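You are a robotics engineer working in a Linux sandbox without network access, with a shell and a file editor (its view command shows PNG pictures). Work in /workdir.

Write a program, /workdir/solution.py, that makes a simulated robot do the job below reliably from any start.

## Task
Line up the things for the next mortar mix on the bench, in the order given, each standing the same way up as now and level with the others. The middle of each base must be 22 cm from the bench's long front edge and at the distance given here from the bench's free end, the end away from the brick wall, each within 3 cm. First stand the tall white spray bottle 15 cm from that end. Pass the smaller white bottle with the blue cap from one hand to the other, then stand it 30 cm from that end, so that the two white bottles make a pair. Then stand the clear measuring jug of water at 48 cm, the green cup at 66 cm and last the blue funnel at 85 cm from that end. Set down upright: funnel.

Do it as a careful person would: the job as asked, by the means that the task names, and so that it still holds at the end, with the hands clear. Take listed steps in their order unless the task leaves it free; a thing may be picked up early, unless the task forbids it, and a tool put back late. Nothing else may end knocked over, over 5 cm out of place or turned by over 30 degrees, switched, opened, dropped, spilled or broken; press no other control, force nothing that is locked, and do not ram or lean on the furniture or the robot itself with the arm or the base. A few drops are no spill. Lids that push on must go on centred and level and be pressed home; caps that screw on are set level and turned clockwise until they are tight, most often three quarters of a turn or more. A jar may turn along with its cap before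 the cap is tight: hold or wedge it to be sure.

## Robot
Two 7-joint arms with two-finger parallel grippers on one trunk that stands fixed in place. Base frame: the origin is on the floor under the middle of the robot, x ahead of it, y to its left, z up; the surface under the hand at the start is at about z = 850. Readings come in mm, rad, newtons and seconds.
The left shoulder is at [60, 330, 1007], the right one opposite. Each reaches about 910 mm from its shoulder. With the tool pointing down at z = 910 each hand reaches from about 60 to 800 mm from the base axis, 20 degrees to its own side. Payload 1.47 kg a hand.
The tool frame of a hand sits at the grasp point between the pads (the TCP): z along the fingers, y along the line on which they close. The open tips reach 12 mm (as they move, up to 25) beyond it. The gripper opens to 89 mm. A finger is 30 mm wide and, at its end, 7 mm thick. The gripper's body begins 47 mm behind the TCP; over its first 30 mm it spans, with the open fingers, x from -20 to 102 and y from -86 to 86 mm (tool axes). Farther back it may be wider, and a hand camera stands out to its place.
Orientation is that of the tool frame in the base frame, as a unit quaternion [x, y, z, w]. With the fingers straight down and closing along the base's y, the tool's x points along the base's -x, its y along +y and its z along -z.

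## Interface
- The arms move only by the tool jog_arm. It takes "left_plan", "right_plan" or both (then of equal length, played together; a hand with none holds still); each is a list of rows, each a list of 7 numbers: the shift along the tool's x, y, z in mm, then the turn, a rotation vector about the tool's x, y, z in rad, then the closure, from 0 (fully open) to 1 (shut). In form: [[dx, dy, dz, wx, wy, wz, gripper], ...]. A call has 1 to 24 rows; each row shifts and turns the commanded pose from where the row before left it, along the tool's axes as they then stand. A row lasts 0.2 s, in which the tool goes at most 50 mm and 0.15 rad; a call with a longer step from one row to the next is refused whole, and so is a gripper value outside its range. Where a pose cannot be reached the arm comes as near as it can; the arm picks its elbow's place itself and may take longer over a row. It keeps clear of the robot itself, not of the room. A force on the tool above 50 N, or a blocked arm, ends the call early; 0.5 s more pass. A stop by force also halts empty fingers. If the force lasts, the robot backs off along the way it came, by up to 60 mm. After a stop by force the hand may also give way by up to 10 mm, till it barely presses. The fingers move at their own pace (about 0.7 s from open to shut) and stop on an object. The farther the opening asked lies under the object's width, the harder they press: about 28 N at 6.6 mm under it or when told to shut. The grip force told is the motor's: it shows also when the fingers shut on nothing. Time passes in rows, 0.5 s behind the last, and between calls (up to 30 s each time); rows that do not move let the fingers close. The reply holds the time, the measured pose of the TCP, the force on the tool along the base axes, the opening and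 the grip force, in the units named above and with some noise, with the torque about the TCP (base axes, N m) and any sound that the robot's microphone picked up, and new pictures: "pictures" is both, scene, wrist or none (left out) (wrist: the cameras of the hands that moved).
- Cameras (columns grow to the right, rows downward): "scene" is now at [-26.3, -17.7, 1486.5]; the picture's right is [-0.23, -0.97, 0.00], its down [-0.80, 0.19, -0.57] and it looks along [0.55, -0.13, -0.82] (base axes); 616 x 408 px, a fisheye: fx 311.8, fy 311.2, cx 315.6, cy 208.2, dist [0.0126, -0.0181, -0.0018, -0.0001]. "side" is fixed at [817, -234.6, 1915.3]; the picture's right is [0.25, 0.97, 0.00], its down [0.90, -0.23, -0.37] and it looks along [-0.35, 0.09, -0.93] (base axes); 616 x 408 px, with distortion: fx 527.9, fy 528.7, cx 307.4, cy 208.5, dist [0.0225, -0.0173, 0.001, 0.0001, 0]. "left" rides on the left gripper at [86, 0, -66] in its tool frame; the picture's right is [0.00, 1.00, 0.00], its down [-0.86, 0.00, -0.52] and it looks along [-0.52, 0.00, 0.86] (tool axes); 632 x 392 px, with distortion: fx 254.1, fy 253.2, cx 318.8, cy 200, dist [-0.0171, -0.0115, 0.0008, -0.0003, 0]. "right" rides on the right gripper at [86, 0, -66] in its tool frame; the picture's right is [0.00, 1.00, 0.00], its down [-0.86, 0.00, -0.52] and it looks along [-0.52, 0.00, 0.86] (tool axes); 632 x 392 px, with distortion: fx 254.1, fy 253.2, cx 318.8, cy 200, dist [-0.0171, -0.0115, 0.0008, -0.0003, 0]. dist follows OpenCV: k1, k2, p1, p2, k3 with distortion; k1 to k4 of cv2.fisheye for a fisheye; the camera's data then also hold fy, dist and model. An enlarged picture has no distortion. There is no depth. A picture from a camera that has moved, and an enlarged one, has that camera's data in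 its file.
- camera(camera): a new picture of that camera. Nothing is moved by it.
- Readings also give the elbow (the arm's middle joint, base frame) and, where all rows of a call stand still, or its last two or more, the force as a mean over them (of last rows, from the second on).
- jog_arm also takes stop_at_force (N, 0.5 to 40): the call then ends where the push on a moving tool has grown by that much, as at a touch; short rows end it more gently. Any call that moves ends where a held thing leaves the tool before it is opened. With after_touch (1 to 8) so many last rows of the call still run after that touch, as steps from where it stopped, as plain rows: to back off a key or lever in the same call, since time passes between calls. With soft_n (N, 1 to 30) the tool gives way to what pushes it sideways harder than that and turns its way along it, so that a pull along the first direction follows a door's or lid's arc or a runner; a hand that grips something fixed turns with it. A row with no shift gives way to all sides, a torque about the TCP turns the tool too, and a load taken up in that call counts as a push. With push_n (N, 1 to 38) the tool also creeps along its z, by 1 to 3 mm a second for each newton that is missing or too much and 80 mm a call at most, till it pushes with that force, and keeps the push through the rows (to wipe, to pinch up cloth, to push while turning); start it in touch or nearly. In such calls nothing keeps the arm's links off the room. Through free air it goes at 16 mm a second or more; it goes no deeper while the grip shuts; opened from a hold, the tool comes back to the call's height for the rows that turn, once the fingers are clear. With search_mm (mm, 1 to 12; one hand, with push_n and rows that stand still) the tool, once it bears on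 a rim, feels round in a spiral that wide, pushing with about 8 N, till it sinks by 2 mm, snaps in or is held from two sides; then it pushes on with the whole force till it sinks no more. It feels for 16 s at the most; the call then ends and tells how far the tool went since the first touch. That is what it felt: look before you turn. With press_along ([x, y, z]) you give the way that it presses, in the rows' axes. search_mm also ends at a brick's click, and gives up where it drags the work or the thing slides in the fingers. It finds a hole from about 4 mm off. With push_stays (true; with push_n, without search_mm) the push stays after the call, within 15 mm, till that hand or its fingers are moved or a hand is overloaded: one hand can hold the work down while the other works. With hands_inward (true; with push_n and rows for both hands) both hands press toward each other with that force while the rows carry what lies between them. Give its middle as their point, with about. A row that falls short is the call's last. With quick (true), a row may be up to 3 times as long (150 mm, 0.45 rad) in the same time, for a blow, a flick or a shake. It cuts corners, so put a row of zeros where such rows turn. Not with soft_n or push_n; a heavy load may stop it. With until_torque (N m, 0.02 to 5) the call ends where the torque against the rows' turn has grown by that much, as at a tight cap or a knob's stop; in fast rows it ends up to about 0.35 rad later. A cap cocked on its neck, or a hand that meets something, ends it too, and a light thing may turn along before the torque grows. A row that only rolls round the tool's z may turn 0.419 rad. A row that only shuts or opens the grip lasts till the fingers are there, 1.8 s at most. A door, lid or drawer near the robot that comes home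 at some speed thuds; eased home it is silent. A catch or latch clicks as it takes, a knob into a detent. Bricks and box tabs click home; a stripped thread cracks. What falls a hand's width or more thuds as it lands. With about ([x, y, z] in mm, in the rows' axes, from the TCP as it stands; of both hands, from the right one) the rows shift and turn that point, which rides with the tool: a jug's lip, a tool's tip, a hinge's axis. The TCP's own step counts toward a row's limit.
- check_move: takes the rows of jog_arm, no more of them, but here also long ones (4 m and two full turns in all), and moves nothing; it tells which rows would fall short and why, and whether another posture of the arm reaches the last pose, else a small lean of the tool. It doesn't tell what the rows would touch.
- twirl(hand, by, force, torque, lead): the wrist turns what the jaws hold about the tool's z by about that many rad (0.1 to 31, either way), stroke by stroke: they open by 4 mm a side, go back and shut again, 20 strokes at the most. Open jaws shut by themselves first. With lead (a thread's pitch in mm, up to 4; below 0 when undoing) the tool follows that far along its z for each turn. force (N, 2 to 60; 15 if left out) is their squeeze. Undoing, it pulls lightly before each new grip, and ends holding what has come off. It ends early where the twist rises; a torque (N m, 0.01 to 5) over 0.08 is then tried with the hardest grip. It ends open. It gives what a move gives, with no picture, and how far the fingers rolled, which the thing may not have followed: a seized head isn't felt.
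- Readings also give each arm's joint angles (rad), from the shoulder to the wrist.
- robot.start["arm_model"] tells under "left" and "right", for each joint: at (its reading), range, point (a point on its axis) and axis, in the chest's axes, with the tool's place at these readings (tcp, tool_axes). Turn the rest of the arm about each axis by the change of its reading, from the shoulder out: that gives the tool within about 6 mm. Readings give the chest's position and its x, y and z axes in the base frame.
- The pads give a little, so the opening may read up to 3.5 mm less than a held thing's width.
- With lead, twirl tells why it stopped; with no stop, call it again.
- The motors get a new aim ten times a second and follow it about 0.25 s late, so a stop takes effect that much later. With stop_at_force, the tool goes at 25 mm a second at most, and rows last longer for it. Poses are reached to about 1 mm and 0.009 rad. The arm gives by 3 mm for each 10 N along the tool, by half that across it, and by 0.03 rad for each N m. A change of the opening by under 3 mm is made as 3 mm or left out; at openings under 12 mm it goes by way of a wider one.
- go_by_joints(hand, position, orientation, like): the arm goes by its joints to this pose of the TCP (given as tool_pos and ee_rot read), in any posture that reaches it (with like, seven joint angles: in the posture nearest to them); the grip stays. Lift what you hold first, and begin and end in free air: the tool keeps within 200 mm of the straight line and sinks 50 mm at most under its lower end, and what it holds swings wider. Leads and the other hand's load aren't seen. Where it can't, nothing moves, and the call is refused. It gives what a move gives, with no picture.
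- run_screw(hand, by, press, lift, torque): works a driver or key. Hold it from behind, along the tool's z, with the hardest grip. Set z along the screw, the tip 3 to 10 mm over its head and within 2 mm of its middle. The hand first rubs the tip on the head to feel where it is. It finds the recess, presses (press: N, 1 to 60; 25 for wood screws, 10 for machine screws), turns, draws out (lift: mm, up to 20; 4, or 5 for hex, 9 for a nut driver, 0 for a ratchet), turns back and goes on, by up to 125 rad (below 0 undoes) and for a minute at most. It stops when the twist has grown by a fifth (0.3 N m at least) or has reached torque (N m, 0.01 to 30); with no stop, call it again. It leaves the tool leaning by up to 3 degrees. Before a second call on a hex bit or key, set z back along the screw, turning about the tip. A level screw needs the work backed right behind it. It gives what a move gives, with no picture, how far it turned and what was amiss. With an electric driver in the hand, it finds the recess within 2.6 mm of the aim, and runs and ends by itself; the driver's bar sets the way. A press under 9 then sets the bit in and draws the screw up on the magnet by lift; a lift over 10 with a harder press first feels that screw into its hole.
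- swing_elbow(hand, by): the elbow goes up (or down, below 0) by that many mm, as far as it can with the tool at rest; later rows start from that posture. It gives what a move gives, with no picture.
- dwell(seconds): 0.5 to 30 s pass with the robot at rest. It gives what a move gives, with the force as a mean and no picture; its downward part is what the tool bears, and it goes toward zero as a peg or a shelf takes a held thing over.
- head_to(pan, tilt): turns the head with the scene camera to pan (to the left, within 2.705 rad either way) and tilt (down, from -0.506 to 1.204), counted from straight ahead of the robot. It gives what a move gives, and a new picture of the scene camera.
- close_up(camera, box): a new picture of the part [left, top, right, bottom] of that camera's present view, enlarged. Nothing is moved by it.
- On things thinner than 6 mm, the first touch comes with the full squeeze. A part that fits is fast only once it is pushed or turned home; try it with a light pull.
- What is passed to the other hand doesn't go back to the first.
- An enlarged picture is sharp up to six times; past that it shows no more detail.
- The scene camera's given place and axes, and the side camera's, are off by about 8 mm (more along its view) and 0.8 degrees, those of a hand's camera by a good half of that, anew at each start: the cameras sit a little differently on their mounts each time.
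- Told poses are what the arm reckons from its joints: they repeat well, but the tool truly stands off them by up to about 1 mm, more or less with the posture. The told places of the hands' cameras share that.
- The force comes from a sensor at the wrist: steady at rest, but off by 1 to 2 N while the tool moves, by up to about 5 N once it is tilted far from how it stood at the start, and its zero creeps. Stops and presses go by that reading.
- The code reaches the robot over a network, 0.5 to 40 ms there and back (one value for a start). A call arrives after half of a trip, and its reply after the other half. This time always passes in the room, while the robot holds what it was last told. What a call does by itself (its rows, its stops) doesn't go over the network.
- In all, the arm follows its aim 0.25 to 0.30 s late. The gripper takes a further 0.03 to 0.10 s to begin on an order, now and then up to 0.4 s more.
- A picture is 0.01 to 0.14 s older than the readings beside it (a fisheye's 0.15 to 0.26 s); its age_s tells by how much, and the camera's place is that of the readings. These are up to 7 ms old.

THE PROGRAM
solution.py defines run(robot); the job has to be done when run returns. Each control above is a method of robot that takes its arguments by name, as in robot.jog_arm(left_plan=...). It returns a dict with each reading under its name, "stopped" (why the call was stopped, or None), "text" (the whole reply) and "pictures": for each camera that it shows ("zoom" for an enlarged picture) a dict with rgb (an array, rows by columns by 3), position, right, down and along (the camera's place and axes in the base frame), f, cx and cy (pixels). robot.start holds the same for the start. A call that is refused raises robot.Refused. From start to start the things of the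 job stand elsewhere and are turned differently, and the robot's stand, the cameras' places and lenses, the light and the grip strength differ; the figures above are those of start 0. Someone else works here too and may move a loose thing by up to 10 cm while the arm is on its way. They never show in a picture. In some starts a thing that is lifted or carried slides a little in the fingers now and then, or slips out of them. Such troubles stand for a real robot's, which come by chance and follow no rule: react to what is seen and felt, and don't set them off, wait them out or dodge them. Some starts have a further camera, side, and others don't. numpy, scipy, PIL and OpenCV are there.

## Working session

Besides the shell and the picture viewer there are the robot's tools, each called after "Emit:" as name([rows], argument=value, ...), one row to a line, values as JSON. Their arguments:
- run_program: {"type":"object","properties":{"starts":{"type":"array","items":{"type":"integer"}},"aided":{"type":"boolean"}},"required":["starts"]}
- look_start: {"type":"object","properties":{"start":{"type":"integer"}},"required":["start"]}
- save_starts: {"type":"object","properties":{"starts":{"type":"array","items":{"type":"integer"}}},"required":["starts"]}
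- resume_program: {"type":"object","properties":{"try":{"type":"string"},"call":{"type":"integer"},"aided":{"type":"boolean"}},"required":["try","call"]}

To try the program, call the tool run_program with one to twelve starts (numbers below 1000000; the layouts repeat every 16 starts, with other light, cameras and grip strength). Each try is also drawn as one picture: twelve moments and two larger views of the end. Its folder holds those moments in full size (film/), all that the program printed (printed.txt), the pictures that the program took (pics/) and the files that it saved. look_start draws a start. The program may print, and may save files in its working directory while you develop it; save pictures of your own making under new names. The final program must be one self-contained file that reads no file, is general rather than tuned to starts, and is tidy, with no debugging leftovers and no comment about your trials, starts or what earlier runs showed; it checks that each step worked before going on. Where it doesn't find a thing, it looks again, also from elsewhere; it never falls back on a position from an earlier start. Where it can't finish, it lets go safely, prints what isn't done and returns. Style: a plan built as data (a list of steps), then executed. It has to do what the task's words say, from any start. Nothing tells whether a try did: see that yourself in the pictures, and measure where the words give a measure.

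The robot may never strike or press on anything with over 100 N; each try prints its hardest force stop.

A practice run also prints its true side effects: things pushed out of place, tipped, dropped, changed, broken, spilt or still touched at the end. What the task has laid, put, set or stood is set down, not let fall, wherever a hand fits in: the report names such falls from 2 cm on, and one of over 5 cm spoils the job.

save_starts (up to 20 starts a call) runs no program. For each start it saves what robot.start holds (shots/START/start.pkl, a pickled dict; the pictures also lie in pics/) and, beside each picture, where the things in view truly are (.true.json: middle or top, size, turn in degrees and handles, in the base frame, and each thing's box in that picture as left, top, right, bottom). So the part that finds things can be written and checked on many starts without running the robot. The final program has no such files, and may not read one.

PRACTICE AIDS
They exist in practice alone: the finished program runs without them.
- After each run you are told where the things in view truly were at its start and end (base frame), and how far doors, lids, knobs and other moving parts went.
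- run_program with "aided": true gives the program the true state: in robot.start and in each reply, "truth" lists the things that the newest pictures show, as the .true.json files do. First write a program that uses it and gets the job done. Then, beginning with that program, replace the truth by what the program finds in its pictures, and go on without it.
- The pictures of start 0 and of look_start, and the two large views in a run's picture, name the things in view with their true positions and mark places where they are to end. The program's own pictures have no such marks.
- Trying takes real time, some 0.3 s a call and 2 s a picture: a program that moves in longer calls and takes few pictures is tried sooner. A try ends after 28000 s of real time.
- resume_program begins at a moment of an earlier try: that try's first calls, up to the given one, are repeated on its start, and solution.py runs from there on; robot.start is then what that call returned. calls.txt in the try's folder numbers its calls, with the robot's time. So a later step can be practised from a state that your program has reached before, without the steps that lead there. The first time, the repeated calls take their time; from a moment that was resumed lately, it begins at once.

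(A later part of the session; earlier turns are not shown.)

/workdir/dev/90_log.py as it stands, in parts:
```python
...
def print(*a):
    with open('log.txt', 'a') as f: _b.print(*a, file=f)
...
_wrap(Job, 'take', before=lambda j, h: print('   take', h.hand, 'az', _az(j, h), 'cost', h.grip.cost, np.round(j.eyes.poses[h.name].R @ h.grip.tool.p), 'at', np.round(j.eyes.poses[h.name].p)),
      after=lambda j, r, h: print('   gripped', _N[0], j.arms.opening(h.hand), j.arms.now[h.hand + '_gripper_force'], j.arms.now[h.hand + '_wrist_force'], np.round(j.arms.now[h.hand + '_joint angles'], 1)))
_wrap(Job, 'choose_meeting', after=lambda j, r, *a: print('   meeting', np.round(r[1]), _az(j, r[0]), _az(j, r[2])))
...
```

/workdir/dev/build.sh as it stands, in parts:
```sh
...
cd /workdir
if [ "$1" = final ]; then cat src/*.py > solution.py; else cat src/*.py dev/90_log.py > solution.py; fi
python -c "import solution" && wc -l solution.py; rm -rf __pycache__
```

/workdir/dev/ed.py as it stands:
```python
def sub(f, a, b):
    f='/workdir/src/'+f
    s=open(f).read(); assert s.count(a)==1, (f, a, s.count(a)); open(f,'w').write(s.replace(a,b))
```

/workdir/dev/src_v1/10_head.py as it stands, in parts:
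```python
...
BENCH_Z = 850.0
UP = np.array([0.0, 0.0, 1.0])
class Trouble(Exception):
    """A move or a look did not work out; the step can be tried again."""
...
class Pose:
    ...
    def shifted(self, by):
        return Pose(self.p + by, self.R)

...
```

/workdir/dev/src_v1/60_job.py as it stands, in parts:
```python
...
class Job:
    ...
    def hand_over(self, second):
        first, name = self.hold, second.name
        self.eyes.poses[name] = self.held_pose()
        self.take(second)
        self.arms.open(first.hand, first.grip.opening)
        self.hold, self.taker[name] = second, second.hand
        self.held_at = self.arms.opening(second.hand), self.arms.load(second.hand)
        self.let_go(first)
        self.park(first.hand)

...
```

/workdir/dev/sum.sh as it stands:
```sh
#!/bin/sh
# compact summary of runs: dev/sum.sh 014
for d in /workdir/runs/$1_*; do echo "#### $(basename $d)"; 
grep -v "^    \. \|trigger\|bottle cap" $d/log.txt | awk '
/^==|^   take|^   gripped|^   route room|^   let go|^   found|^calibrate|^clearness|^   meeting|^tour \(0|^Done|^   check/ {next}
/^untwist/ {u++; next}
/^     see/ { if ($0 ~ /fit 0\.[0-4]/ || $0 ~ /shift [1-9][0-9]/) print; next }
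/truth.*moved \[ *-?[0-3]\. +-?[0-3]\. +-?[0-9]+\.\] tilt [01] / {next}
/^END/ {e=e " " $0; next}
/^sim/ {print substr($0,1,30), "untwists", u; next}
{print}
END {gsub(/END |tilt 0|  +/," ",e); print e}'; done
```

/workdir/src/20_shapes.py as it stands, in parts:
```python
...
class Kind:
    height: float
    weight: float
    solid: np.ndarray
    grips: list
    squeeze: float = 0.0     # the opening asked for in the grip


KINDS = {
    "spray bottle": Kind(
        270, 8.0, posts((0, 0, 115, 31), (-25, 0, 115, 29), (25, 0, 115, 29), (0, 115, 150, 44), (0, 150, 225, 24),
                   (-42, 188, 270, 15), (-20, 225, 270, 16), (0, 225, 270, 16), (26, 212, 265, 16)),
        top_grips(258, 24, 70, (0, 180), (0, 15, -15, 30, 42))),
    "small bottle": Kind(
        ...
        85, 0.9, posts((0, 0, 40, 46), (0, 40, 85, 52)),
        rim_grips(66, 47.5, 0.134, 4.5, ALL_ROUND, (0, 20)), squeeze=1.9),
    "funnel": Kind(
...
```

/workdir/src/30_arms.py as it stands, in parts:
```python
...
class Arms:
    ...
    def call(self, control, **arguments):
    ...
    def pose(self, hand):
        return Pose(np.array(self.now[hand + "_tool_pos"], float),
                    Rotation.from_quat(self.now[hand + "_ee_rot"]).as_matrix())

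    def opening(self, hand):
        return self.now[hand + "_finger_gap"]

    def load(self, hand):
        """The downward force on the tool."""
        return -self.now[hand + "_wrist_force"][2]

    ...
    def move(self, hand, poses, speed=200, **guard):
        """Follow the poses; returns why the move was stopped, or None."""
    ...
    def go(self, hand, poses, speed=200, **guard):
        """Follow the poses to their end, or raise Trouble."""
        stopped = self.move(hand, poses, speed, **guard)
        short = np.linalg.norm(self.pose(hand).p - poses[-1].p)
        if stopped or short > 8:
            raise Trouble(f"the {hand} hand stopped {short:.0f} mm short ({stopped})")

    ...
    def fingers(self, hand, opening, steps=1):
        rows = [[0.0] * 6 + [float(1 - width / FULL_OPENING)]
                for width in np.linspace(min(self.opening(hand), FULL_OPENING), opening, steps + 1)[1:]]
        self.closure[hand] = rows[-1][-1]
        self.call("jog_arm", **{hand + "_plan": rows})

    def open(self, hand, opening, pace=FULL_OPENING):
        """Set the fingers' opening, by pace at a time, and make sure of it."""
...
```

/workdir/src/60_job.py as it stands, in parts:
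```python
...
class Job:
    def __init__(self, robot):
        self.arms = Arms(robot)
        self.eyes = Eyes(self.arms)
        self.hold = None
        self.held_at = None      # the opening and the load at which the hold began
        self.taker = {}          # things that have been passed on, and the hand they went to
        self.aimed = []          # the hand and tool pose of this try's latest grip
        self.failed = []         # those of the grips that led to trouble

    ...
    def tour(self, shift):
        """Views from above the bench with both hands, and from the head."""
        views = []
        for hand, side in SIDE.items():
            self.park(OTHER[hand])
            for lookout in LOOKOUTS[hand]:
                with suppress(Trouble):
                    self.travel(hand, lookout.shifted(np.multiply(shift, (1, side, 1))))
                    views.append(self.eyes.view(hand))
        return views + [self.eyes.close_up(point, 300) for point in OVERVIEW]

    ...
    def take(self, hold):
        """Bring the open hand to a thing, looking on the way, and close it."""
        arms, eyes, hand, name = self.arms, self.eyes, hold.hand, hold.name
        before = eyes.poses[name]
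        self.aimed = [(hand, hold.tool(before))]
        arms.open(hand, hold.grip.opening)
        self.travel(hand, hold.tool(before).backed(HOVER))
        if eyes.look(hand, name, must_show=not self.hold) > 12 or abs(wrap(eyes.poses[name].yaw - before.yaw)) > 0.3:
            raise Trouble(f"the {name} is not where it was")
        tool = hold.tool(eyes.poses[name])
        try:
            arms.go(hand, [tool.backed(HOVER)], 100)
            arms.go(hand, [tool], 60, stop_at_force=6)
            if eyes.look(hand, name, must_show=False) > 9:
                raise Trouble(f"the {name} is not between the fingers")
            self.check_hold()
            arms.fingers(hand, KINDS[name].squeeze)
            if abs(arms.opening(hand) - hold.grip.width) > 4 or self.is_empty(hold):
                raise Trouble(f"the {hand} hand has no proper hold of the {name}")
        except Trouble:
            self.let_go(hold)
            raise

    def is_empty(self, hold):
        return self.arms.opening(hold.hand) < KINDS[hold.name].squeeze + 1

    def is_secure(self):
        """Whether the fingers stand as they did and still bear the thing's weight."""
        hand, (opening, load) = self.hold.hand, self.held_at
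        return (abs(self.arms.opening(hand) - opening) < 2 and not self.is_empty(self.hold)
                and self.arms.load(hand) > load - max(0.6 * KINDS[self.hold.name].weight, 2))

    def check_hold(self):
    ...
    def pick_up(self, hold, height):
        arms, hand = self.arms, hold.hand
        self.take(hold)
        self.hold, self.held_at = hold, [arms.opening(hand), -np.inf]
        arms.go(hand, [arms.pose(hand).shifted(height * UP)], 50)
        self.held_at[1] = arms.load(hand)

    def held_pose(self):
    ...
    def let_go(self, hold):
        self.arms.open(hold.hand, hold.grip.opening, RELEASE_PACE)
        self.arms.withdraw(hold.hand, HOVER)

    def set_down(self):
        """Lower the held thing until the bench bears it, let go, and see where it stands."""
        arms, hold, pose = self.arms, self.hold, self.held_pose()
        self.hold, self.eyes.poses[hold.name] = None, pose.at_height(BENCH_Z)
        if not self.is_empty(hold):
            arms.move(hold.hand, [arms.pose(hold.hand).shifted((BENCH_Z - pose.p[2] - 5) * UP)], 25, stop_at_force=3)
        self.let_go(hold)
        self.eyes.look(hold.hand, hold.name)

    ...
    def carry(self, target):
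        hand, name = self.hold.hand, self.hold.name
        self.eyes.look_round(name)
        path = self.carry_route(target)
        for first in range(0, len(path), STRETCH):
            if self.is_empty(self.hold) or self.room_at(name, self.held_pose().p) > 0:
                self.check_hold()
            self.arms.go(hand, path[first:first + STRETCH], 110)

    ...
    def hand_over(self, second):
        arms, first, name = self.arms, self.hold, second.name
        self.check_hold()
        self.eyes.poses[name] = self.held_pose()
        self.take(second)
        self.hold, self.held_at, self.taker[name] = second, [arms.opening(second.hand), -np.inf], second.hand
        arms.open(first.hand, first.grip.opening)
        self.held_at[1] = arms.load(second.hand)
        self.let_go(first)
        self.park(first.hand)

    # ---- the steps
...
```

```bash
cd /workdir; python - <<'EOF'
import sys; sys.path.insert(0,'dev')
from ed import sub
f='20_shapes.py'
sub(f,'''    squeeze: float = 0.0     # the opening asked for in the grip
''','')
sub(f,', squeeze=1.9','')
f='60_job.py'
sub(f,'''        self.held_at = None      # the opening and the load at which the hold began
''','''        self.held_at = None      # the opening at which the hold began, and the load on the empty hand
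''')
sub(f,'''            arms.fingers(hand, KINDS[name].squeeze)
            if abs(arms.opening(hand) - hold.grip.width) > 4 or self.is_empty(hold):
                raise Trouble(f"the {hand} hand has no proper hold of the {name}")
        except Trouble:
            self.let_go(hold)
            raise

    def is_empty(self, hold):
        return self.arms.opening(hold.hand) < KINDS[hold.name].squeeze + 1

    def is_secure(self):
        """Whether the fingers stand as they did and still bear the thing's weight."""
        hand, (opening, load) = self.hold.hand, self.held_at
        return (abs(self.arms.opening(hand) - opening) < 2 and not self.is_empty(self.hold)
                and self.arms.load(hand) > load - max(0.6 * KINDS[self.hold.name].weight, 2))
''','''            empty_load = arms.load(hand)
            arms.fingers(hand, 0)
            if abs(arms.opening(hand) - hold.grip.width) > 4 or arms.is_empty(hand):
                raise Trouble(f"the {hand} hand has no proper hold of the {name}")
        except Trouble:
            self.let_go(hold)
            raise
        self.hold, self.held_at = hold, (arms.opening(hand), empty_load)

    def is_secure(self):
        """Whether the fingers stand as they did and bear the thing's weight."""
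        hand, weight, (opening, empty_load) = self.hold.hand, KINDS[self.hold.name].weight, self.held_at
        return (abs(self.arms.opening(hand) - opening) < 2
                and self.arms.load(hand) - empty_load > weight - max(weight / 2, 2))
''')
sub(f,'''        arms, hand = self.arms, hold.hand
        self.take(hold)
        self.hold, self.held_at = hold, [arms.opening(hand), -np.inf]
        arms.go(hand, [arms.pose(hand).shifted(height * UP)], 50)
        self.held_at[1] = arms.load(hand)
''','''        self.take(hold)
        self.arms.go(hold.hand, [self.arms.pose(hold.hand).shifted(height * UP)], 50)
''')
sub(f,'''        if not self.is_empty(hold):
            arms.move(hold.hand, [arms.pose(hold.hand).shifted((BENCH_Z - pose.p[2] - 5) * UP)], 25, stop_at_force=3)''',
'''        if not arms.is_empty(hold.hand):
            arms.move(hold.hand, [arms.pose(hold.hand).shifted((BENCH_Z - pose.p[2] - 5) * UP)], 10, stop_at_force=3)''')
sub(f,'if self.is_empty(self.hold) or self.room_at','if self.arms.is_empty(hand) or self.room_at')
sub(f,'''        arms, first, name = self.arms, self.hold, second.name
''','''        first, name = self.hold, second.name
''')
sub(f,'''        self.hold, self.held_at, self.taker[name] = second, [arms.opening(second.hand), -np.inf], second.hand
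        arms.open(first.hand, first.grip.opening)
        self.held_at[1] = arms.load(second.hand)
        self.let_go(first)
''','''        self.let_go(first)
        self.taker[name] = second.hand
''')
sub(f,'''            with suppress(Trouble):
                self.set_down()
''','''            with suppress(Trouble):
                self.arms.call("dwell", seconds=0.5)
                self.set_down()
''')
f='30_arms.py'
sub(f,'''    def load(self, hand):''','''    def is_empty(self, hand):
        """Whether fingers that were told to shut have met nothing."""
        return self.opening(hand) < 1.5

    def load(self, hand):''')
s=open('dev/90_log.py').read()
s=s.replace("print('   gripped', _N[0],","print('   gripped', _N[0], 'empty', j.held_at[1],")
open('dev/90_log.py','w').write(s)
EOF
dev/build.sh
```

```text
1425 solution.py
```

Emit:
run_program(starts=[39,44,48,50,52,53,54,55], aided=true)

```text
start 39: the program ran to its end; ended at 317 s after 253 calls; force stops 0; side effects: none; picture: runs/017_start39/film.png
truly, at the start (base frame, mm): spray bottle middle [515.0, 225.0, 985.0], turned -90.0 degrees; front of the bench top [490.0, -350.0, 850.0], turned -90.0 degrees; plasticiser bottle middle [576.0, -305.0, 932.0], turned 163.0 degrees; measuring jug middle [646.0, -117.0, 922.0], turned -90.0 degrees; mixing cup middle [573.0, -452.0, 893.0], turned 18.0 degrees; funnel middle [440.0, -75.0, 912.0], turned -90.0 degrees; spray bottle trigger middle [515.0, 262.0, 1075.0], turned to -0.0 degrees (shut 0.0, open 20.0); bottle cap middle [576.0, -305.0, 1010.0], turned 163.0 degrees
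truly, at the end (base frame, mm): spray bottle middle [576.0, 403.0, 985.0], turned -90.0 degrees; front of the bench top [490.0, -350.0, 850.0], turned -90.0 degrees; plasticiser bottle middle [579.0, 249.0, 932.0], turned 168.0 degrees; measuring jug middle [577.0, 55.0, 922.0], turned -91.0 degrees; mixing cup middle [579.0, -112.0, 893.0], turned 19.0 degrees; funnel middle [580.0, -308.0, 912.0], turned -89.0 degrees; spray bottle trigger middle [576.0, 440.0, 1075.0], turned to -0.0 degrees (shut 0.0, open 20.0); bottle cap middle [579.0, 249.0, 1010.0], turned 168.0 degrees
truly, parts that move: spray bottle trigger turns from 0 (shut) to 20 (open) degrees: -0 at the start, -0 to -0 on the way, -0 at the end; bench scale tare button slides from 0 (shut) to 2 (open) mm: -0 at the start, -0 to -0 on the way, -0 at the end; belt speed dial turns from -60 (shut) to 60 (open) degrees: 0 at the start, 0 to 0 on the way, 0 at the end; belt direction switch turns from -40 (shut) to 40 (open) degrees: 40 at the start, 40 to 40 on the way, 40 at the end; agitator switch turns from -40 (shut) to 40 (open) degrees: -40 at the start, -40 to -40 on the way, -40 at the end; emergency stop slides from 0 (shut) to 8 (open) mm: 0 at the start, 0 to 0 on the way, 0 at the end; power isolator turns from -90 (shut) to 0 (open) degrees: 0 at the start, 0 to 0 on the way, 0 at the end; count reset button slides from 0 (shut) to 5 (open) mm: -0 at the start, -0 to -0 on the way, -0 at the end

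start 44: the program ran to its end; ended at 298 s after 241 calls; force stops 0; side effects: none; picture: runs/017_start44/film.png
truly, at the start (base frame, mm): spray bottle middle [476.0, 72.0, 985.0], turned -90.0 degrees; front of the bench top [490.0, -450.0, 850.0], turned -90.0 degrees; plasticiser bottle middle [434.0, -462.0, 932.0], turned 95.0 degrees; measuring jug middle [697.0, -227.0, 922.0], turned -90.0 degrees; mixing cup middle [585.0, -576.0, 893.0], turned 72.0 degrees; funnel middle [440.0, -165.0, 912.0], turned -90.0 degrees; spray bottle trigger middle [476.0, 109.0, 1075.0], turned to -0.0 degrees (shut 0.0, open 20.0); bottle cap middle [434.0, -462.0, 1010.0], turned 95.0 degrees
truly, at the end (base frame, mm): spray bottle middle [580.0, 300.0, 985.0], turned -90.0 degrees; front of the bench top [490.0, -450.0, 850.0], turned -90.0 degrees; plasticiser bottle middle [582.0, 149.0, 932.0], turned 97.0 degrees; measuring jug middle [579.0, -45.0, 922.0], turned -90.0 degrees; mixing cup middle [581.0, -214.0, 893.0], turned 73.0 degrees; funnel middle [582.0, -410.0, 912.0], turned -90.0 degrees; spray bottle trigger middle [580.0, 337.0, 1075.0], turned to -0.0 degrees (shut 0.0, open 20.0); bottle cap middle [582.0, 149.0, 1010.0], turned 97.0 degrees
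truly, parts that move: spray bottle trigger turns from 0 (shut) to 20 (open) degrees: -0 at the start, -0 to -0 on the way, -0 at the end; bench scale tare button slides from 0 (shut) to 2 (open) mm: -0 at the start, -0 to -0 on the way, -0 at the end; power isolator turns from -90 (shut) to 0 (open) degrees: 0 at the start, 0 to 0 on the way, 0 at the end; belt direction switch turns from -40 (shut) to 40 (open) degrees: 40 at the start, 40 to 40 on the way, 40 at the end; belt speed dial turns from -60 (shut) to 60 (open) degrees: 0 at the start, 0 to 0 on the way, 0 at the end; start button slides from 0 (shut) to 5 (open) mm: -0 at the start, -0 to -0 on the way, -0 at the end; stop button slides from 0 (shut) to 5 (open) mm: -0 at the start, -0 to -0 on the way, -0 at the end; count reset button slides from 0 (shut) to 5 (open) mm: -0 at the start, -0 to -0 on the way, -0 at the end

start 48: the program ran to its end; ended at 284 s after 218 calls; force stops 0; side effects: none; picture: runs/017_start48/film.png
truly, at the start (base frame, mm): spray bottle middle [524.0, -42.0, 985.0], turned -90.0 degrees; front of the bench top [440.0, -450.0, 850.0], turned -90.0 degrees; plasticiser bottle middle [526.0, -365.0, 932.0], turned -39.0 degrees; measuring jug middle [665.0, -216.0, 922.0], turned -90.0 degrees; mixing cup middle [447.0, -552.0, 893.0], turned 2.0 degrees; funnel middle [390.0, -166.0, 912.0], turned -90.0 degrees; bottle cap middle [526.0, -365.0, 1010.0], turned -39.0 degrees; spray bottle trigger middle [524.0, -6.0, 1075.0], turned to -0.0 degrees (shut 0.0, open 20.0)
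truly, at the end (base frame, mm): spray bottle middle [528.0, 303.0, 985.0], turned -90.0 degrees; front of the bench top [440.0, -450.0, 850.0], turned -90.0 degrees; plasticiser bottle middle [527.0, 148.0, 932.0], turned -42.0 degrees; measuring jug middle [525.0, -46.0, 922.0], turned -88.0 degrees; mixing cup middle [525.0, -214.0, 893.0], turned 5.0 degrees; funnel middle [529.0, -409.0, 912.0], turned -90.0 degrees; spray bottle trigger middle [528.0, 339.0, 1075.0], turned to -0.0 degrees (shut 0.0, open 20.0); bottle cap middle [527.0, 148.0, 1010.0], turned -42.0 degrees
truly, parts that move: spray bottle trigger turns from 0 (shut) to 20 (open) degrees: -0 at the start, -0 to -0 on the way, -0 at the end; bench scale tare button slides from 0 (shut) to 2 (open) mm: -0 at the start, -0 to -0 on the way, -0 at the end; power isolator turns from -90 (shut) to 0 (open) degrees: 0 at the start, 0 to 0 on the way, 0 at the end; belt direction switch turns from -40 (shut) to 40 (open) degrees: 40 at the start, 40 to 40 on the way, 40 at the end; belt speed dial turns from -60 (shut) to 60 (open) degrees: 0 at the start, 0 to 0 on the way, 0 at the end; agitator switch turns from -40 (shut) to 40 (open) degrees: -40 at the start, -40 to -40 on the way, -40 at the end; count reset button slides from 0 (shut) to 5 (open) mm: -0 at the start, -0 to -0 on the way, -0 at the end; stop button slides from 0 (shut) to 5 (open) mm: -0 at the start, -0 to -0 on the way, -0 at the end

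start 50: the program ran to its end; ended at 293 s after 226 calls; force stops 0; side effects: none; picture: runs/017_start50/film.png
truly, at the start (base frame, mm): spray bottle middle [448.0, 221.0, 985.0], turned -90.0 degrees; front of the bench top [490.0, -350.0, 850.0], turned -90.0 degrees; plasticiser bottle middle [525.0, -252.0, 932.0], turned -86.0 degrees; measuring jug middle [652.0, -173.0, 922.0], turned -90.0 degrees; mixing cup middle [489.0, -431.0, 893.0], turned -79.0 degrees; funnel middle [438.0, -44.0, 912.0], turned 177.0 degrees; spray bottle trigger middle [448.0, 258.0, 1075.0], turned to -0.0 degrees (shut 0.0, open 20.0); bottle cap middle [525.0, -252.0, 1010.0], turned -86.0 degrees
truly, at the end (base frame, mm): spray bottle middle [578.0, 404.0, 985.0], turned -90.0 degrees; front of the bench top [490.0, -350.0, 850.0], turned -90.0 degrees; plasticiser bottle middle [579.0, 249.0, 932.0], turned -81.0 degrees; measuring jug middle [576.0, 56.0, 922.0], turned -90.0 degrees; mixing cup middle [578.0, -113.0, 893.0], turned -75.0 degrees; funnel middle [573.0, -298.0, 912.0], turned 179.0 degrees; spray bottle trigger middle [578.0, 440.0, 1075.0], turned to -0.0 degrees (shut 0.0, open 20.0); bottle cap middle [579.0, 249.0, 1010.0], turned -81.0 degrees
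truly, parts that move: spray bottle trigger turns from 0 (shut) to 20 (open) degrees: -0 at the start, -0 to -0 on the way, -0 at the end; bench scale tare button slides from 0 (shut) to 2 (open) mm: -0 at the start, -0 to -0 on the way, -0 at the end; belt direction switch turns from -40 (shut) to 40 (open) degrees: 40 at the start, 40 to 40 on the way, 40 at the end; belt speed dial turns from -60 (shut) to 60 (open) degrees: 0 at the start, 0 to 0 on the way, 0 at the end; power isolator turns from -90 (shut) to 0 (open) degrees: 0 at the start, 0 to 0 on the way, 0 at the end; agitator switch turns from -40 (shut) to 40 (open) degrees: -40 at the start, -40 to -40 on the way, -40 at the end; stop button slides from 0 (shut) to 5 (open) mm: -0 at the start, -0 to -0 on the way, -0 at the end; count reset button slides from 0 (shut) to 5 (open) mm: -0 at the start, -0 to -0 on the way, -0 at the end

start 52: the program ran to its end; ended at 272 s after 205 calls; force stops 1, the hardest at 50 N; side effects: none; picture: runs/017_start52/film.png
truly, at the start (base frame, mm): spray bottle middle [476.0, 199.0, 985.0], turned -90.0 degrees; front of the bench top [490.0, -350.0, 850.0], turned -90.0 degrees; plasticiser bottle middle [580.0, -337.0, 932.0], turned -120.0 degrees; measuring jug middle [708.0, -149.0, 922.0], turned -90.0 degrees; mixing cup middle [529.0, -477.0, 893.0], turned -126.0 degrees; funnel middle [440.0, -85.0, 912.0], turned -90.0 degrees; spray bottle trigger middle [476.0, 236.0, 1075.0], turned to -0.0 degrees (shut 0.0, open 20.0); bottle cap middle [580.0, -337.0, 1010.0], turned -120.0 degrees
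truly, at the end (base frame, mm): spray bottle middle [579.0, 400.0, 985.0], turned -90.0 degrees; front of the bench top [490.0, -350.0, 850.0], turned -90.0 degrees; plasticiser bottle middle [580.0, 250.0, 932.0], turned -121.0 degrees; measuring jug middle [578.0, 54.0, 922.0], turned -92.0 degrees; mixing cup middle [578.0, -112.0, 893.0], turned -126.0 degrees; funnel middle [579.0, -309.0, 912.0], turned -90.0 degrees; spray bottle trigger middle [579.0, 437.0, 1075.0], turned to -0.0 degrees (shut 0.0, open 20.0); bottle cap middle [580.0, 250.0, 1010.0], turned -121.0 degrees
truly, parts that move: spray bottle trigger turns from 0 (shut) to 20 (open) degrees: -0 at the start, -0 to -0 on the way, -0 at the end; bench scale tare button slides from 0 (shut) to 2 (open) mm: -0 at the start, -0 to -0 on the way, -0 at the end; belt speed dial turns from -60 (shut) to 60 (open) degrees: 0 at the start, 0 to 0 on the way, 0 at the end; agitator switch turns from -40 (shut) to 40 (open) degrees: -40 at the start, -40 to -40 on the way, -40 at the end; belt direction switch turns from -40 (shut) to 40 (open) degrees: 40 at the start, 40 to 40 on the way, 40 at the end; emergency stop slides from 0 (shut) to 8 (open) mm: 0 at the start, 0 to 0 on the way, 0 at the end; count reset button slides from 0 (shut) to 5 (open) mm: -0 at the start, -0 to -0 on the way, -0 at the end; power isolator turns from -90 (shut) to 0 (open) degrees: 0 at the start, 0 to 0 on the way, 0 at the end

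start 53: the program ran to its end; ended at 265 s after 200 calls; force stops 0; side effects: none; picture: runs/017_start53/film.png
truly, at the start (base frame, mm): spray bottle middle [657.0, 5.0, 985.0], turned -90.0 degrees; front of the bench top [540.0, -400.0, 850.0], turned -90.0 degrees; plasticiser bottle middle [477.0, -254.0, 932.0], turned 4.0 degrees; measuring jug middle [773.0, -144.0, 922.0], turned -90.0 degrees; mixing cup middle [579.0, -472.0, 893.0], turned 33.0 degrees; funnel middle [490.0, -90.0, 912.0], turned -90.0 degrees; bottle cap middle [477.0, -254.0, 1010.0], turned 4.0 degrees; spray bottle trigger middle [657.0, 42.0, 1075.0], turned to -0.0 degrees (shut 0.0, open 20.0)
truly, at the end (base frame, mm): spray bottle middle [627.0, 356.0, 985.0], turned -90.0 degrees; front of the bench top [540.0, -400.0, 850.0], turned -90.0 degrees; plasticiser bottle middle [630.0, 199.0, 932.0], turned 3.0 degrees; measuring jug middle [630.0, 10.0, 922.0], turned -87.0 degrees; mixing cup middle [626.0, -161.0, 893.0], turned 35.0 degrees; funnel middle [631.0, -356.0, 912.0], turned -90.0 degrees; spray bottle trigger middle [627.0, 392.0, 1075.0], turned to -0.0 degrees (shut 0.0, open 20.0); bottle cap middle [630.0, 199.0, 1010.0], turned 3.0 degrees
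truly, parts that move: spray bottle trigger turns from 0 (shut) to 20 (open) degrees: -0 at the start, -0 to -0 on the way, -0 at the end; bench scale tare button slides from 0 (shut) to 2 (open) mm: -0 at the start, -0 to -0 on the way, -0 at the end; power isolator turns from -90 (shut) to 0 (open) degrees: 0 at the start, 0 to 0 on the way, 0 at the end; mortar pump slides from 0 (shut) to 35 (open) mm: -0 at the start, -0 to -0 on the way, -0 at the end; start button slides from 0 (shut) to 5 (open) mm: -0 at the start, -0 to -0 on the way, -0 at the end; belt direction switch turns from -40 (shut) to 40 (open) degrees: 40 at the start, 40 to 40 on the way, 40 at the end; stop button slides from 0 (shut) to 5 (open) mm: -0 at the start, -0 to -0 on the way, -0 at the end; belt speed dial turns from -60 (shut) to 60 (open) degrees: 0 at the start, 0 to 0 on the way, 0 at the end

start 54: the program ran to its end; ended at 265 s after 204 calls; force stops 0; side effects: none; picture: runs/017_start54/film.png
truly, at the start (base frame, mm): spray bottle middle [413.0, 160.0, 985.0], turned -90.0 degrees; front of the bench top [440.0, -350.0, 850.0], turned -90.0 degrees; plasticiser bottle middle [402.0, -371.0, 932.0], turned 8.0 degrees; measuring jug middle [604.0, -159.0, 922.0], turned -90.0 degrees; mixing cup middle [515.0, -386.0, 893.0], turned 85.0 degrees; funnel middle [390.0, -74.0, 912.0], turned -90.0 degrees; spray bottle trigger middle [413.0, 197.0, 1075.0], turned to -0.0 degrees (shut 0.0, open 20.0); bottle cap middle [402.0, -371.0, 1010.0], turned 8.0 degrees; bench scale tare button middle [716.0, 150.0, 914.0], slid to -0.0 (shut 0.0, open 2.0)
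truly, at the end (base frame, mm): spray bottle middle [527.0, 403.0, 985.0], turned -90.0 degrees; front of the bench top [440.0, -350.0, 850.0], turned -90.0 degrees; plasticiser bottle middle [526.0, 253.0, 932.0], turned 8.0 degrees; measuring jug middle [525.0, 61.0, 922.0], turned -89.0 degrees; mixing cup middle [526.0, -107.0, 893.0], turned 85.0 degrees; funnel middle [528.0, -307.0, 912.0], turned -90.0 degrees; spray bottle trigger middle [527.0, 440.0, 1075.0], turned to -0.0 degrees (shut 0.0, open 20.0); bottle cap middle [526.0, 253.0, 1010.0], turned 8.0 degrees
truly, parts that move: spray bottle trigger turns from 0 (shut) to 20 (open) degrees: -0 at the start, -0 to -0 on the way, -0 at the end; bench scale tare button slides from 0 (shut) to 2 (open) mm: -0 at the start, -0 to -0 on the way, -0 at the end; power isolator turns from -90 (shut) to 0 (open) degrees: 0 at the start, 0 to 0 on the way, 0 at the end; belt direction switch turns from -40 (shut) to 40 (open) degrees: 40 at the start, 40 to 40 on the way, 40 at the end; belt speed dial turns from -60 (shut) to 60 (open) degrees: 0 at the start, 0 to 0 on the way, 0 at the end; start button slides from 0 (shut) to 5 (open) mm: -0 at the start, -0 to -0 on the way, -0 at the end; stop button slides from 0 (shut) to 5 (open) mm: -0 at the start, -0 to -0 on the way, -0 at the end; count reset button slides from 0 (shut) to 5 (open) mm: -0 at the start, -0 to -0 on the way, -0 at the end

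start 55: the program ran to its end; ended at 263 s after 200 calls; force stops 0; side effects: none; picture: runs/017_start55/film.png
truly, at the start (base frame, mm): spray bottle middle [515.0, 225.0, 985.0], turned -90.0 degrees; front of the bench top [490.0, -350.0, 850.0], turned -90.0 degrees; plasticiser bottle middle [576.0, -305.0, 932.0], turned 163.0 degrees; measuring jug middle [646.0, -117.0, 922.0], turned -90.0 degrees; mixing cup middle [573.0, -452.0, 893.0], turned 18.0 degrees; funnel middle [440.0, -75.0, 912.0], turned -90.0 degrees; spray bottle trigger middle [515.0, 262.0, 1075.0], turned to -0.0 degrees (shut 0.0, open 20.0); bottle cap middle [576.0, -305.0, 1010.0], turned 163.0 degrees
truly, at the end (base frame, mm): spray bottle middle [580.0, 401.0, 985.0], turned -90.0 degrees; front of the bench top [490.0, -350.0, 850.0], turned -90.0 degrees; plasticiser bottle middle [579.0, 250.0, 932.0], turned 162.0 degrees; measuring jug middle [576.0, 55.0, 922.0], turned -92.0 degrees; mixing cup middle [576.0, -110.0, 893.0], turned 18.0 degrees; funnel middle [581.0, -307.0, 912.0], turned -87.0 degrees; spray bottle trigger middle [580.0, 438.0, 1075.0], turned to -0.0 degrees (shut 0.0, open 20.0); bottle cap middle [579.0, 250.0, 1010.0], turned 162.0 degrees
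truly, parts that move: spray bottle trigger turns from 0 (shut) to 20 (open) degrees: -0 at the start, -0 to -0 on the way, -0 at the end; bench scale tare button slides from 0 (shut) to 2 (open) mm: -0 at the start, -0 to -0 on the way, -0 at the end; belt speed dial turns from -60 (shut) to 60 (open) degrees: 0 at the start, 0 to 0 on the way, 0 at the end; belt direction switch turns from -40 (shut) to 40 (open) degrees: 40 at the start, 40 to 40 on the way, 40 at the end; agitator switch turns from -40 (shut) to 40 (open) degrees: -40 at the start, -40 to -40 on the way, -40 at the end; emergency stop slides from 0 (shut) to 8 (open) mm: 0 at the start, 0 to 0 on the way, 0 at the end; power isolator turns from -90 (shut) to 0 (open) degrees: 0 at the start, 0 to 0 on the way, 0 at the end; count reset button slides from 0 (shut) to 5 (open) mm: -0 at the start, -0 to -0 on the way, -0 at the end
```

```bash
cd /workdir; dev/sum.sh 017
```

```text
#### 017_start39
bench (array([-3.9, -1.1,  0. ]), np.float64(0.3))
spray bottle: the spray bottle slipped in the left hand
   STOP 83 stopped in row 5 (right hand): the held thing left the tool; the commanded pose is now the measured one
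small bottle: the right hand stopped 1 mm short (stopped in row 5 (right hand): the held thing left the tool; the commanded pose is now the measured one)
small bottle: the small bottle slipped in the left hand
      * truth funnel moved [ -1. -16.   1.] tilt 0 z [850.0, 975.0] t 276.4
      * truth funnel moved [ -6. -80.  -1.] tilt 0 z [850.0, 975.0] t 277.2
     see 221 funnel right fit 0.62 seen 1.4 shift 95 err [ 2. -1.  0.] -2
funnel: the funnel is not between the fingers
sim 316.6 real 1006 cpu 55 {'h untwists 4
  spray bottle [-4. 0. 0.]    small bottle [-1. -1. 0.]    jug [-3. -1. 0.]    cup [-1. -2. 0.]    funnel [-0. 2. 0.]  
#### 017_start44
bench (array([-0.2, -2.1,  0. ]), np.float64(0.15))
spray bottle: the spray bottle slipped in the left hand
      * truth small bottle moved [ 0. -9. 29.] tilt 6 z [875.0, 1047.0] t 120.3
     see 85 cup scene fit 0.37 seen 0.6 shift 1 err [ 1. -0.  0.] 0
     see 98 small bottle left fit 0.21 seen 1.4 shift 17 err [12. -1. 15.] 0
     see 102 small bottle left fit 0.20 seen 1.0 shift 14 err [-14.   5.  15.] 0
small bottle: the small bottle slipped in the left hand
      * truth small bottle moved [  0.  -1. -23.] tilt 3 z [849.0, 1018.0] t 160.1
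     see 118 small bottle left fit 0.58 seen 1.7 shift 11 err [ 2. -0.  0.] 0
funnel: the funnel slipped in the right hand
sim 298.1 real 974 cpu 52 {'he untwists 2
  spray bottle [ 0. -2. 0.]    small bottle [ 2. -1. 0.]    jug [-1. -0. 0.]    cup [ 1. -4. 0.]    funnel [2. 0. 0.]  
#### 017_start48
bench (array([-4.2, -2.2,  0. ]), np.float64(0.15))
     see 76 small bottle left fit 0.38 seen 1.5 shift 3 err [-1. -1.  1.] 0
     see 80 small bottle left fit 0.37 seen 0.9 shift 3 err [ 2. -0.  1.] 0
small bottle: the small bottle slipped in the left hand
     see 156 cup right fit 0.42 seen 1.8 shift 4 err [ 2. -2.  0.] 0
      * truth cup moved [-4.  0.  1.] tilt 1 z [850.0, 937.0] t 219.3
funnel: the funnel slipped in the right hand
sim 283.5 real 902 cpu 47 {'he untwists 2
  spray bottle [-2. 0. 0.]    small bottle [-3. -2. 0.]    jug [-6. -2. 0.]    cup [-5. -4. 0.]    funnel [-1. 1. 0.]  
#### 017_start50
bench (array([-3.9, -1.1,  0. ]), np.float64(0.3))
small bottle: the small bottle slipped in the left hand
      * truth small bottle moved [-7. -6. 16.] tilt 6 z [861.0, 1036.0] t 153.8
      * truth small bottle moved [  1.   1. -13.] tilt 6 z [848.0, 1023.0] t 160.8
      * truth small bottle moved [-17. -17.   1.] tilt 10 z [847.0, 1026.0] t 163.4
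      * truth small bottle moved [-15.  -9.  -5.] tilt 0 z [850.0, 1015.0] t 164.7
     see 118 small bottle left fit 0.76 seen 1.9 shift 49 err [-1.  0.  0.] 0
      * truth cup moved [-4.  0.  1.] tilt 1 z [851.0, 937.0] t 233.0
      * truth funnel moved [  2. -58.   0.] tilt 0 z [850.0, 975.0] t 257.2
     see 197 funnel right fit 0.72 seen 1.7 shift 58 err [0. 0. 0.] 1
funnel: the funnel is not where it was
sim 292.6 real 966 cpu 47 {'he untwists 3
  spray bottle [-2. 2. 0.]    small bottle [-1. -1. 0.]    jug [-4. 0. 0.]    cup [-2. -3. 0.]    funnel [3. 2. 0.]  
#### 017_start52
bench (array([-2.4, -0.1,  0. ]), np.float64(0.15))
     see 48 spray bottle scene fit 0.65 seen 0.9 shift 12 err [9. 7. 0.] -0
     see 63 spray bottle scene fit 0.67 seen 0.9 shift 12 err [9. 7. 0.] -0
     see 76 small bottle left fit 0.45 seen 1.4 shift 3 err [1. 2. 1.] 0
     see 86 spray bottle scene fit 0.68 seen 0.9 shift 11 err [8. 7. 0.] -0
small bottle: the small bottle slipped in the left hand
     see 96 spray bottle scene fit 0.68 seen 0.9 shift 12 err [9. 7. 0.] -0
     see 109 spray bottle scene fit 0.60 seen 0.6 shift 10 err [8. 6. 0.] -0
     see 138 spray bottle scene fit 0.67 seen 0.9 shift 12 err [9. 7. 0.] -0
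     see 150 spray bottle scene fit 0.66 seen 0.9 shift 12 err [9. 7. 0.] -0
     see 160 cup right fit 0.41 seen 1.8 shift 1 err [ 0. -1.  0.] 0
     see 163 spray bottle scene fit 0.67 seen 0.9 shift 12 err [9. 7. 0.] -0
   STOP 171 stopped in row 17 (right hand): the force on the tool passed its limit at 50 N (the readings are from after the stop); the commanded pose is now the measured one
     see 176 spray bottle scene fit 0.66 seen 0.9 shift 12 err [9. 7. 0.] -0
     see 188 spray bottle scene fit 0.67 seen 0.9 shift 12 err [9. 7. 0.] -0
     see 204 spray bottle scene fit 0.67 seen 0.9 shift 12 err [9. 7. 0.] -0
sim 271.5 real 836 cpu 42 {'he untwists 4
  spray bottle [-1. -2. 0.]    small bottle [0. 0. 0.]    jug [-1. -2. 0.]    cup [-2. -2. 0.]    funnel [-1. 1. 0.]  
#### 017_start53
bench (array([-2.3,  0.1,  0. ]), np.float64(0.15))
     see 77 small bottle left fit 0.45 seen 1.4 shift 2 err [-2. -0.  3.] 0
small bottle: the small bottle slipped in the left hand
funnel: the funnel slipped in the right hand
sim 264.9 real 859 cpu 40 {'he untwists 3
  spray bottle [-3. 4. 0.]    small bottle [ 0. -1. 0.]    jug [-1. 4. 0.]    cup [-4. -1. 0.]    funnel [1. 4. 0.]  
#### 017_start54
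bench (array([-3.,  3.,  0.]), np.float64(0.0))
     see 49 spray bottle scene fit 0.67 seen 0.9 shift 11 err [9. 8. 0.] -0
     see 64 spray bottle scene fit 0.69 seen 0.9 shift 11 err [9. 8. 0.] -0
     see 88 spray bottle scene fit 0.71 seen 0.9 shift 11 err [9. 8. 0.] -0
small bottle: the small bottle slipped in the left hand
     see 97 spray bottle scene fit 0.71 seen 0.9 shift 11 err [9. 8. 0.] -0
     see 122 spray bottle scene fit 0.68 seen 0.6 shift 13 err [10. 10.  0.] -0
     see 140 spray bottle scene fit 0.69 seen 0.9 shift 11 err [9. 8. 0.] -0
     see 152 spray bottle scene fit 0.68 seen 0.9 shift 11 err [9. 8. 0.] -0
     see 161 cup right fit 0.46 seen 1.7 shift 3 err [ 0. -2.  0.] 0
     see 164 spray bottle scene fit 0.69 seen 0.9 shift 11 err [9. 8. 0.] -0
     see 176 spray bottle scene fit 0.70 seen 0.9 shift 11 err [9. 8. 0.] -0
     see 188 spray bottle scene fit 0.69 seen 0.9 shift 11 err [9. 8. 0.] -0
     see 203 spray bottle scene fit 0.69 seen 0.9 shift 11 err [9. 8. 0.] -0
sim 264.4 real 833 cpu 45 {'he untwists 3
  spray bottle [-3. 0. 0.]    small bottle [-4. 3. 0.]    jug [-5. 5. 0.]    cup [-4. 3. 0.]    funnel [-2. 3. 0.]  
#### 017_start55
bench (array([-1.,  1.,  0.]), np.float64(0.0))
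     see 48 spray bottle scene fit 0.68 seen 0.9 shift 10 err [9. 4. 0.] 0
     see 63 spray bottle scene fit 0.70 seen 0.9 shift 11 err [10.  5.  0.] 0
     see 80 small bottle left fit 0.42 seen 0.9 shift 1 err [-1.  1.  1.] 0
     see 87 spray bottle scene fit 0.71 seen 0.9 shift 10 err [9. 5. 0.] 0
small bottle: the small bottle slipped in the left hand
     see 97 spray bottle scene fit 0.70 seen 0.9 shift 11 err [10.  5.  0.] 0
     see 137 spray bottle scene fit 0.69 seen 0.9 shift 11 err [10.  5.  0.] 0
     see 147 spray bottle scene fit 0.69 seen 0.9 shift 11 err [10.  5.  0.] 0
     see 160 spray bottle scene fit 0.70 seen 0.9 shift 11 err [10.  5.  0.] 0
     see 173 spray bottle scene fit 0.70 seen 0.9 shift 11 err [10.  5.  0.] 0
     see 185 spray bottle scene fit 0.70 seen 0.9 shift 11 err [10.  5.  0.] 0
     see 199 spray bottle scene fit 0.70 seen 0.9 shift 11 err [10.  5.  0.] 0
sim 262.5 real 812 cpu 42 {'he untwists 3
  spray bottle [ 0. -2. 0.]    small bottle [-1. 0. 0.]    jug [-3. -1. 0.]    cup [-4. 0. 0.]    funnel [0. 3. 0.]  
```

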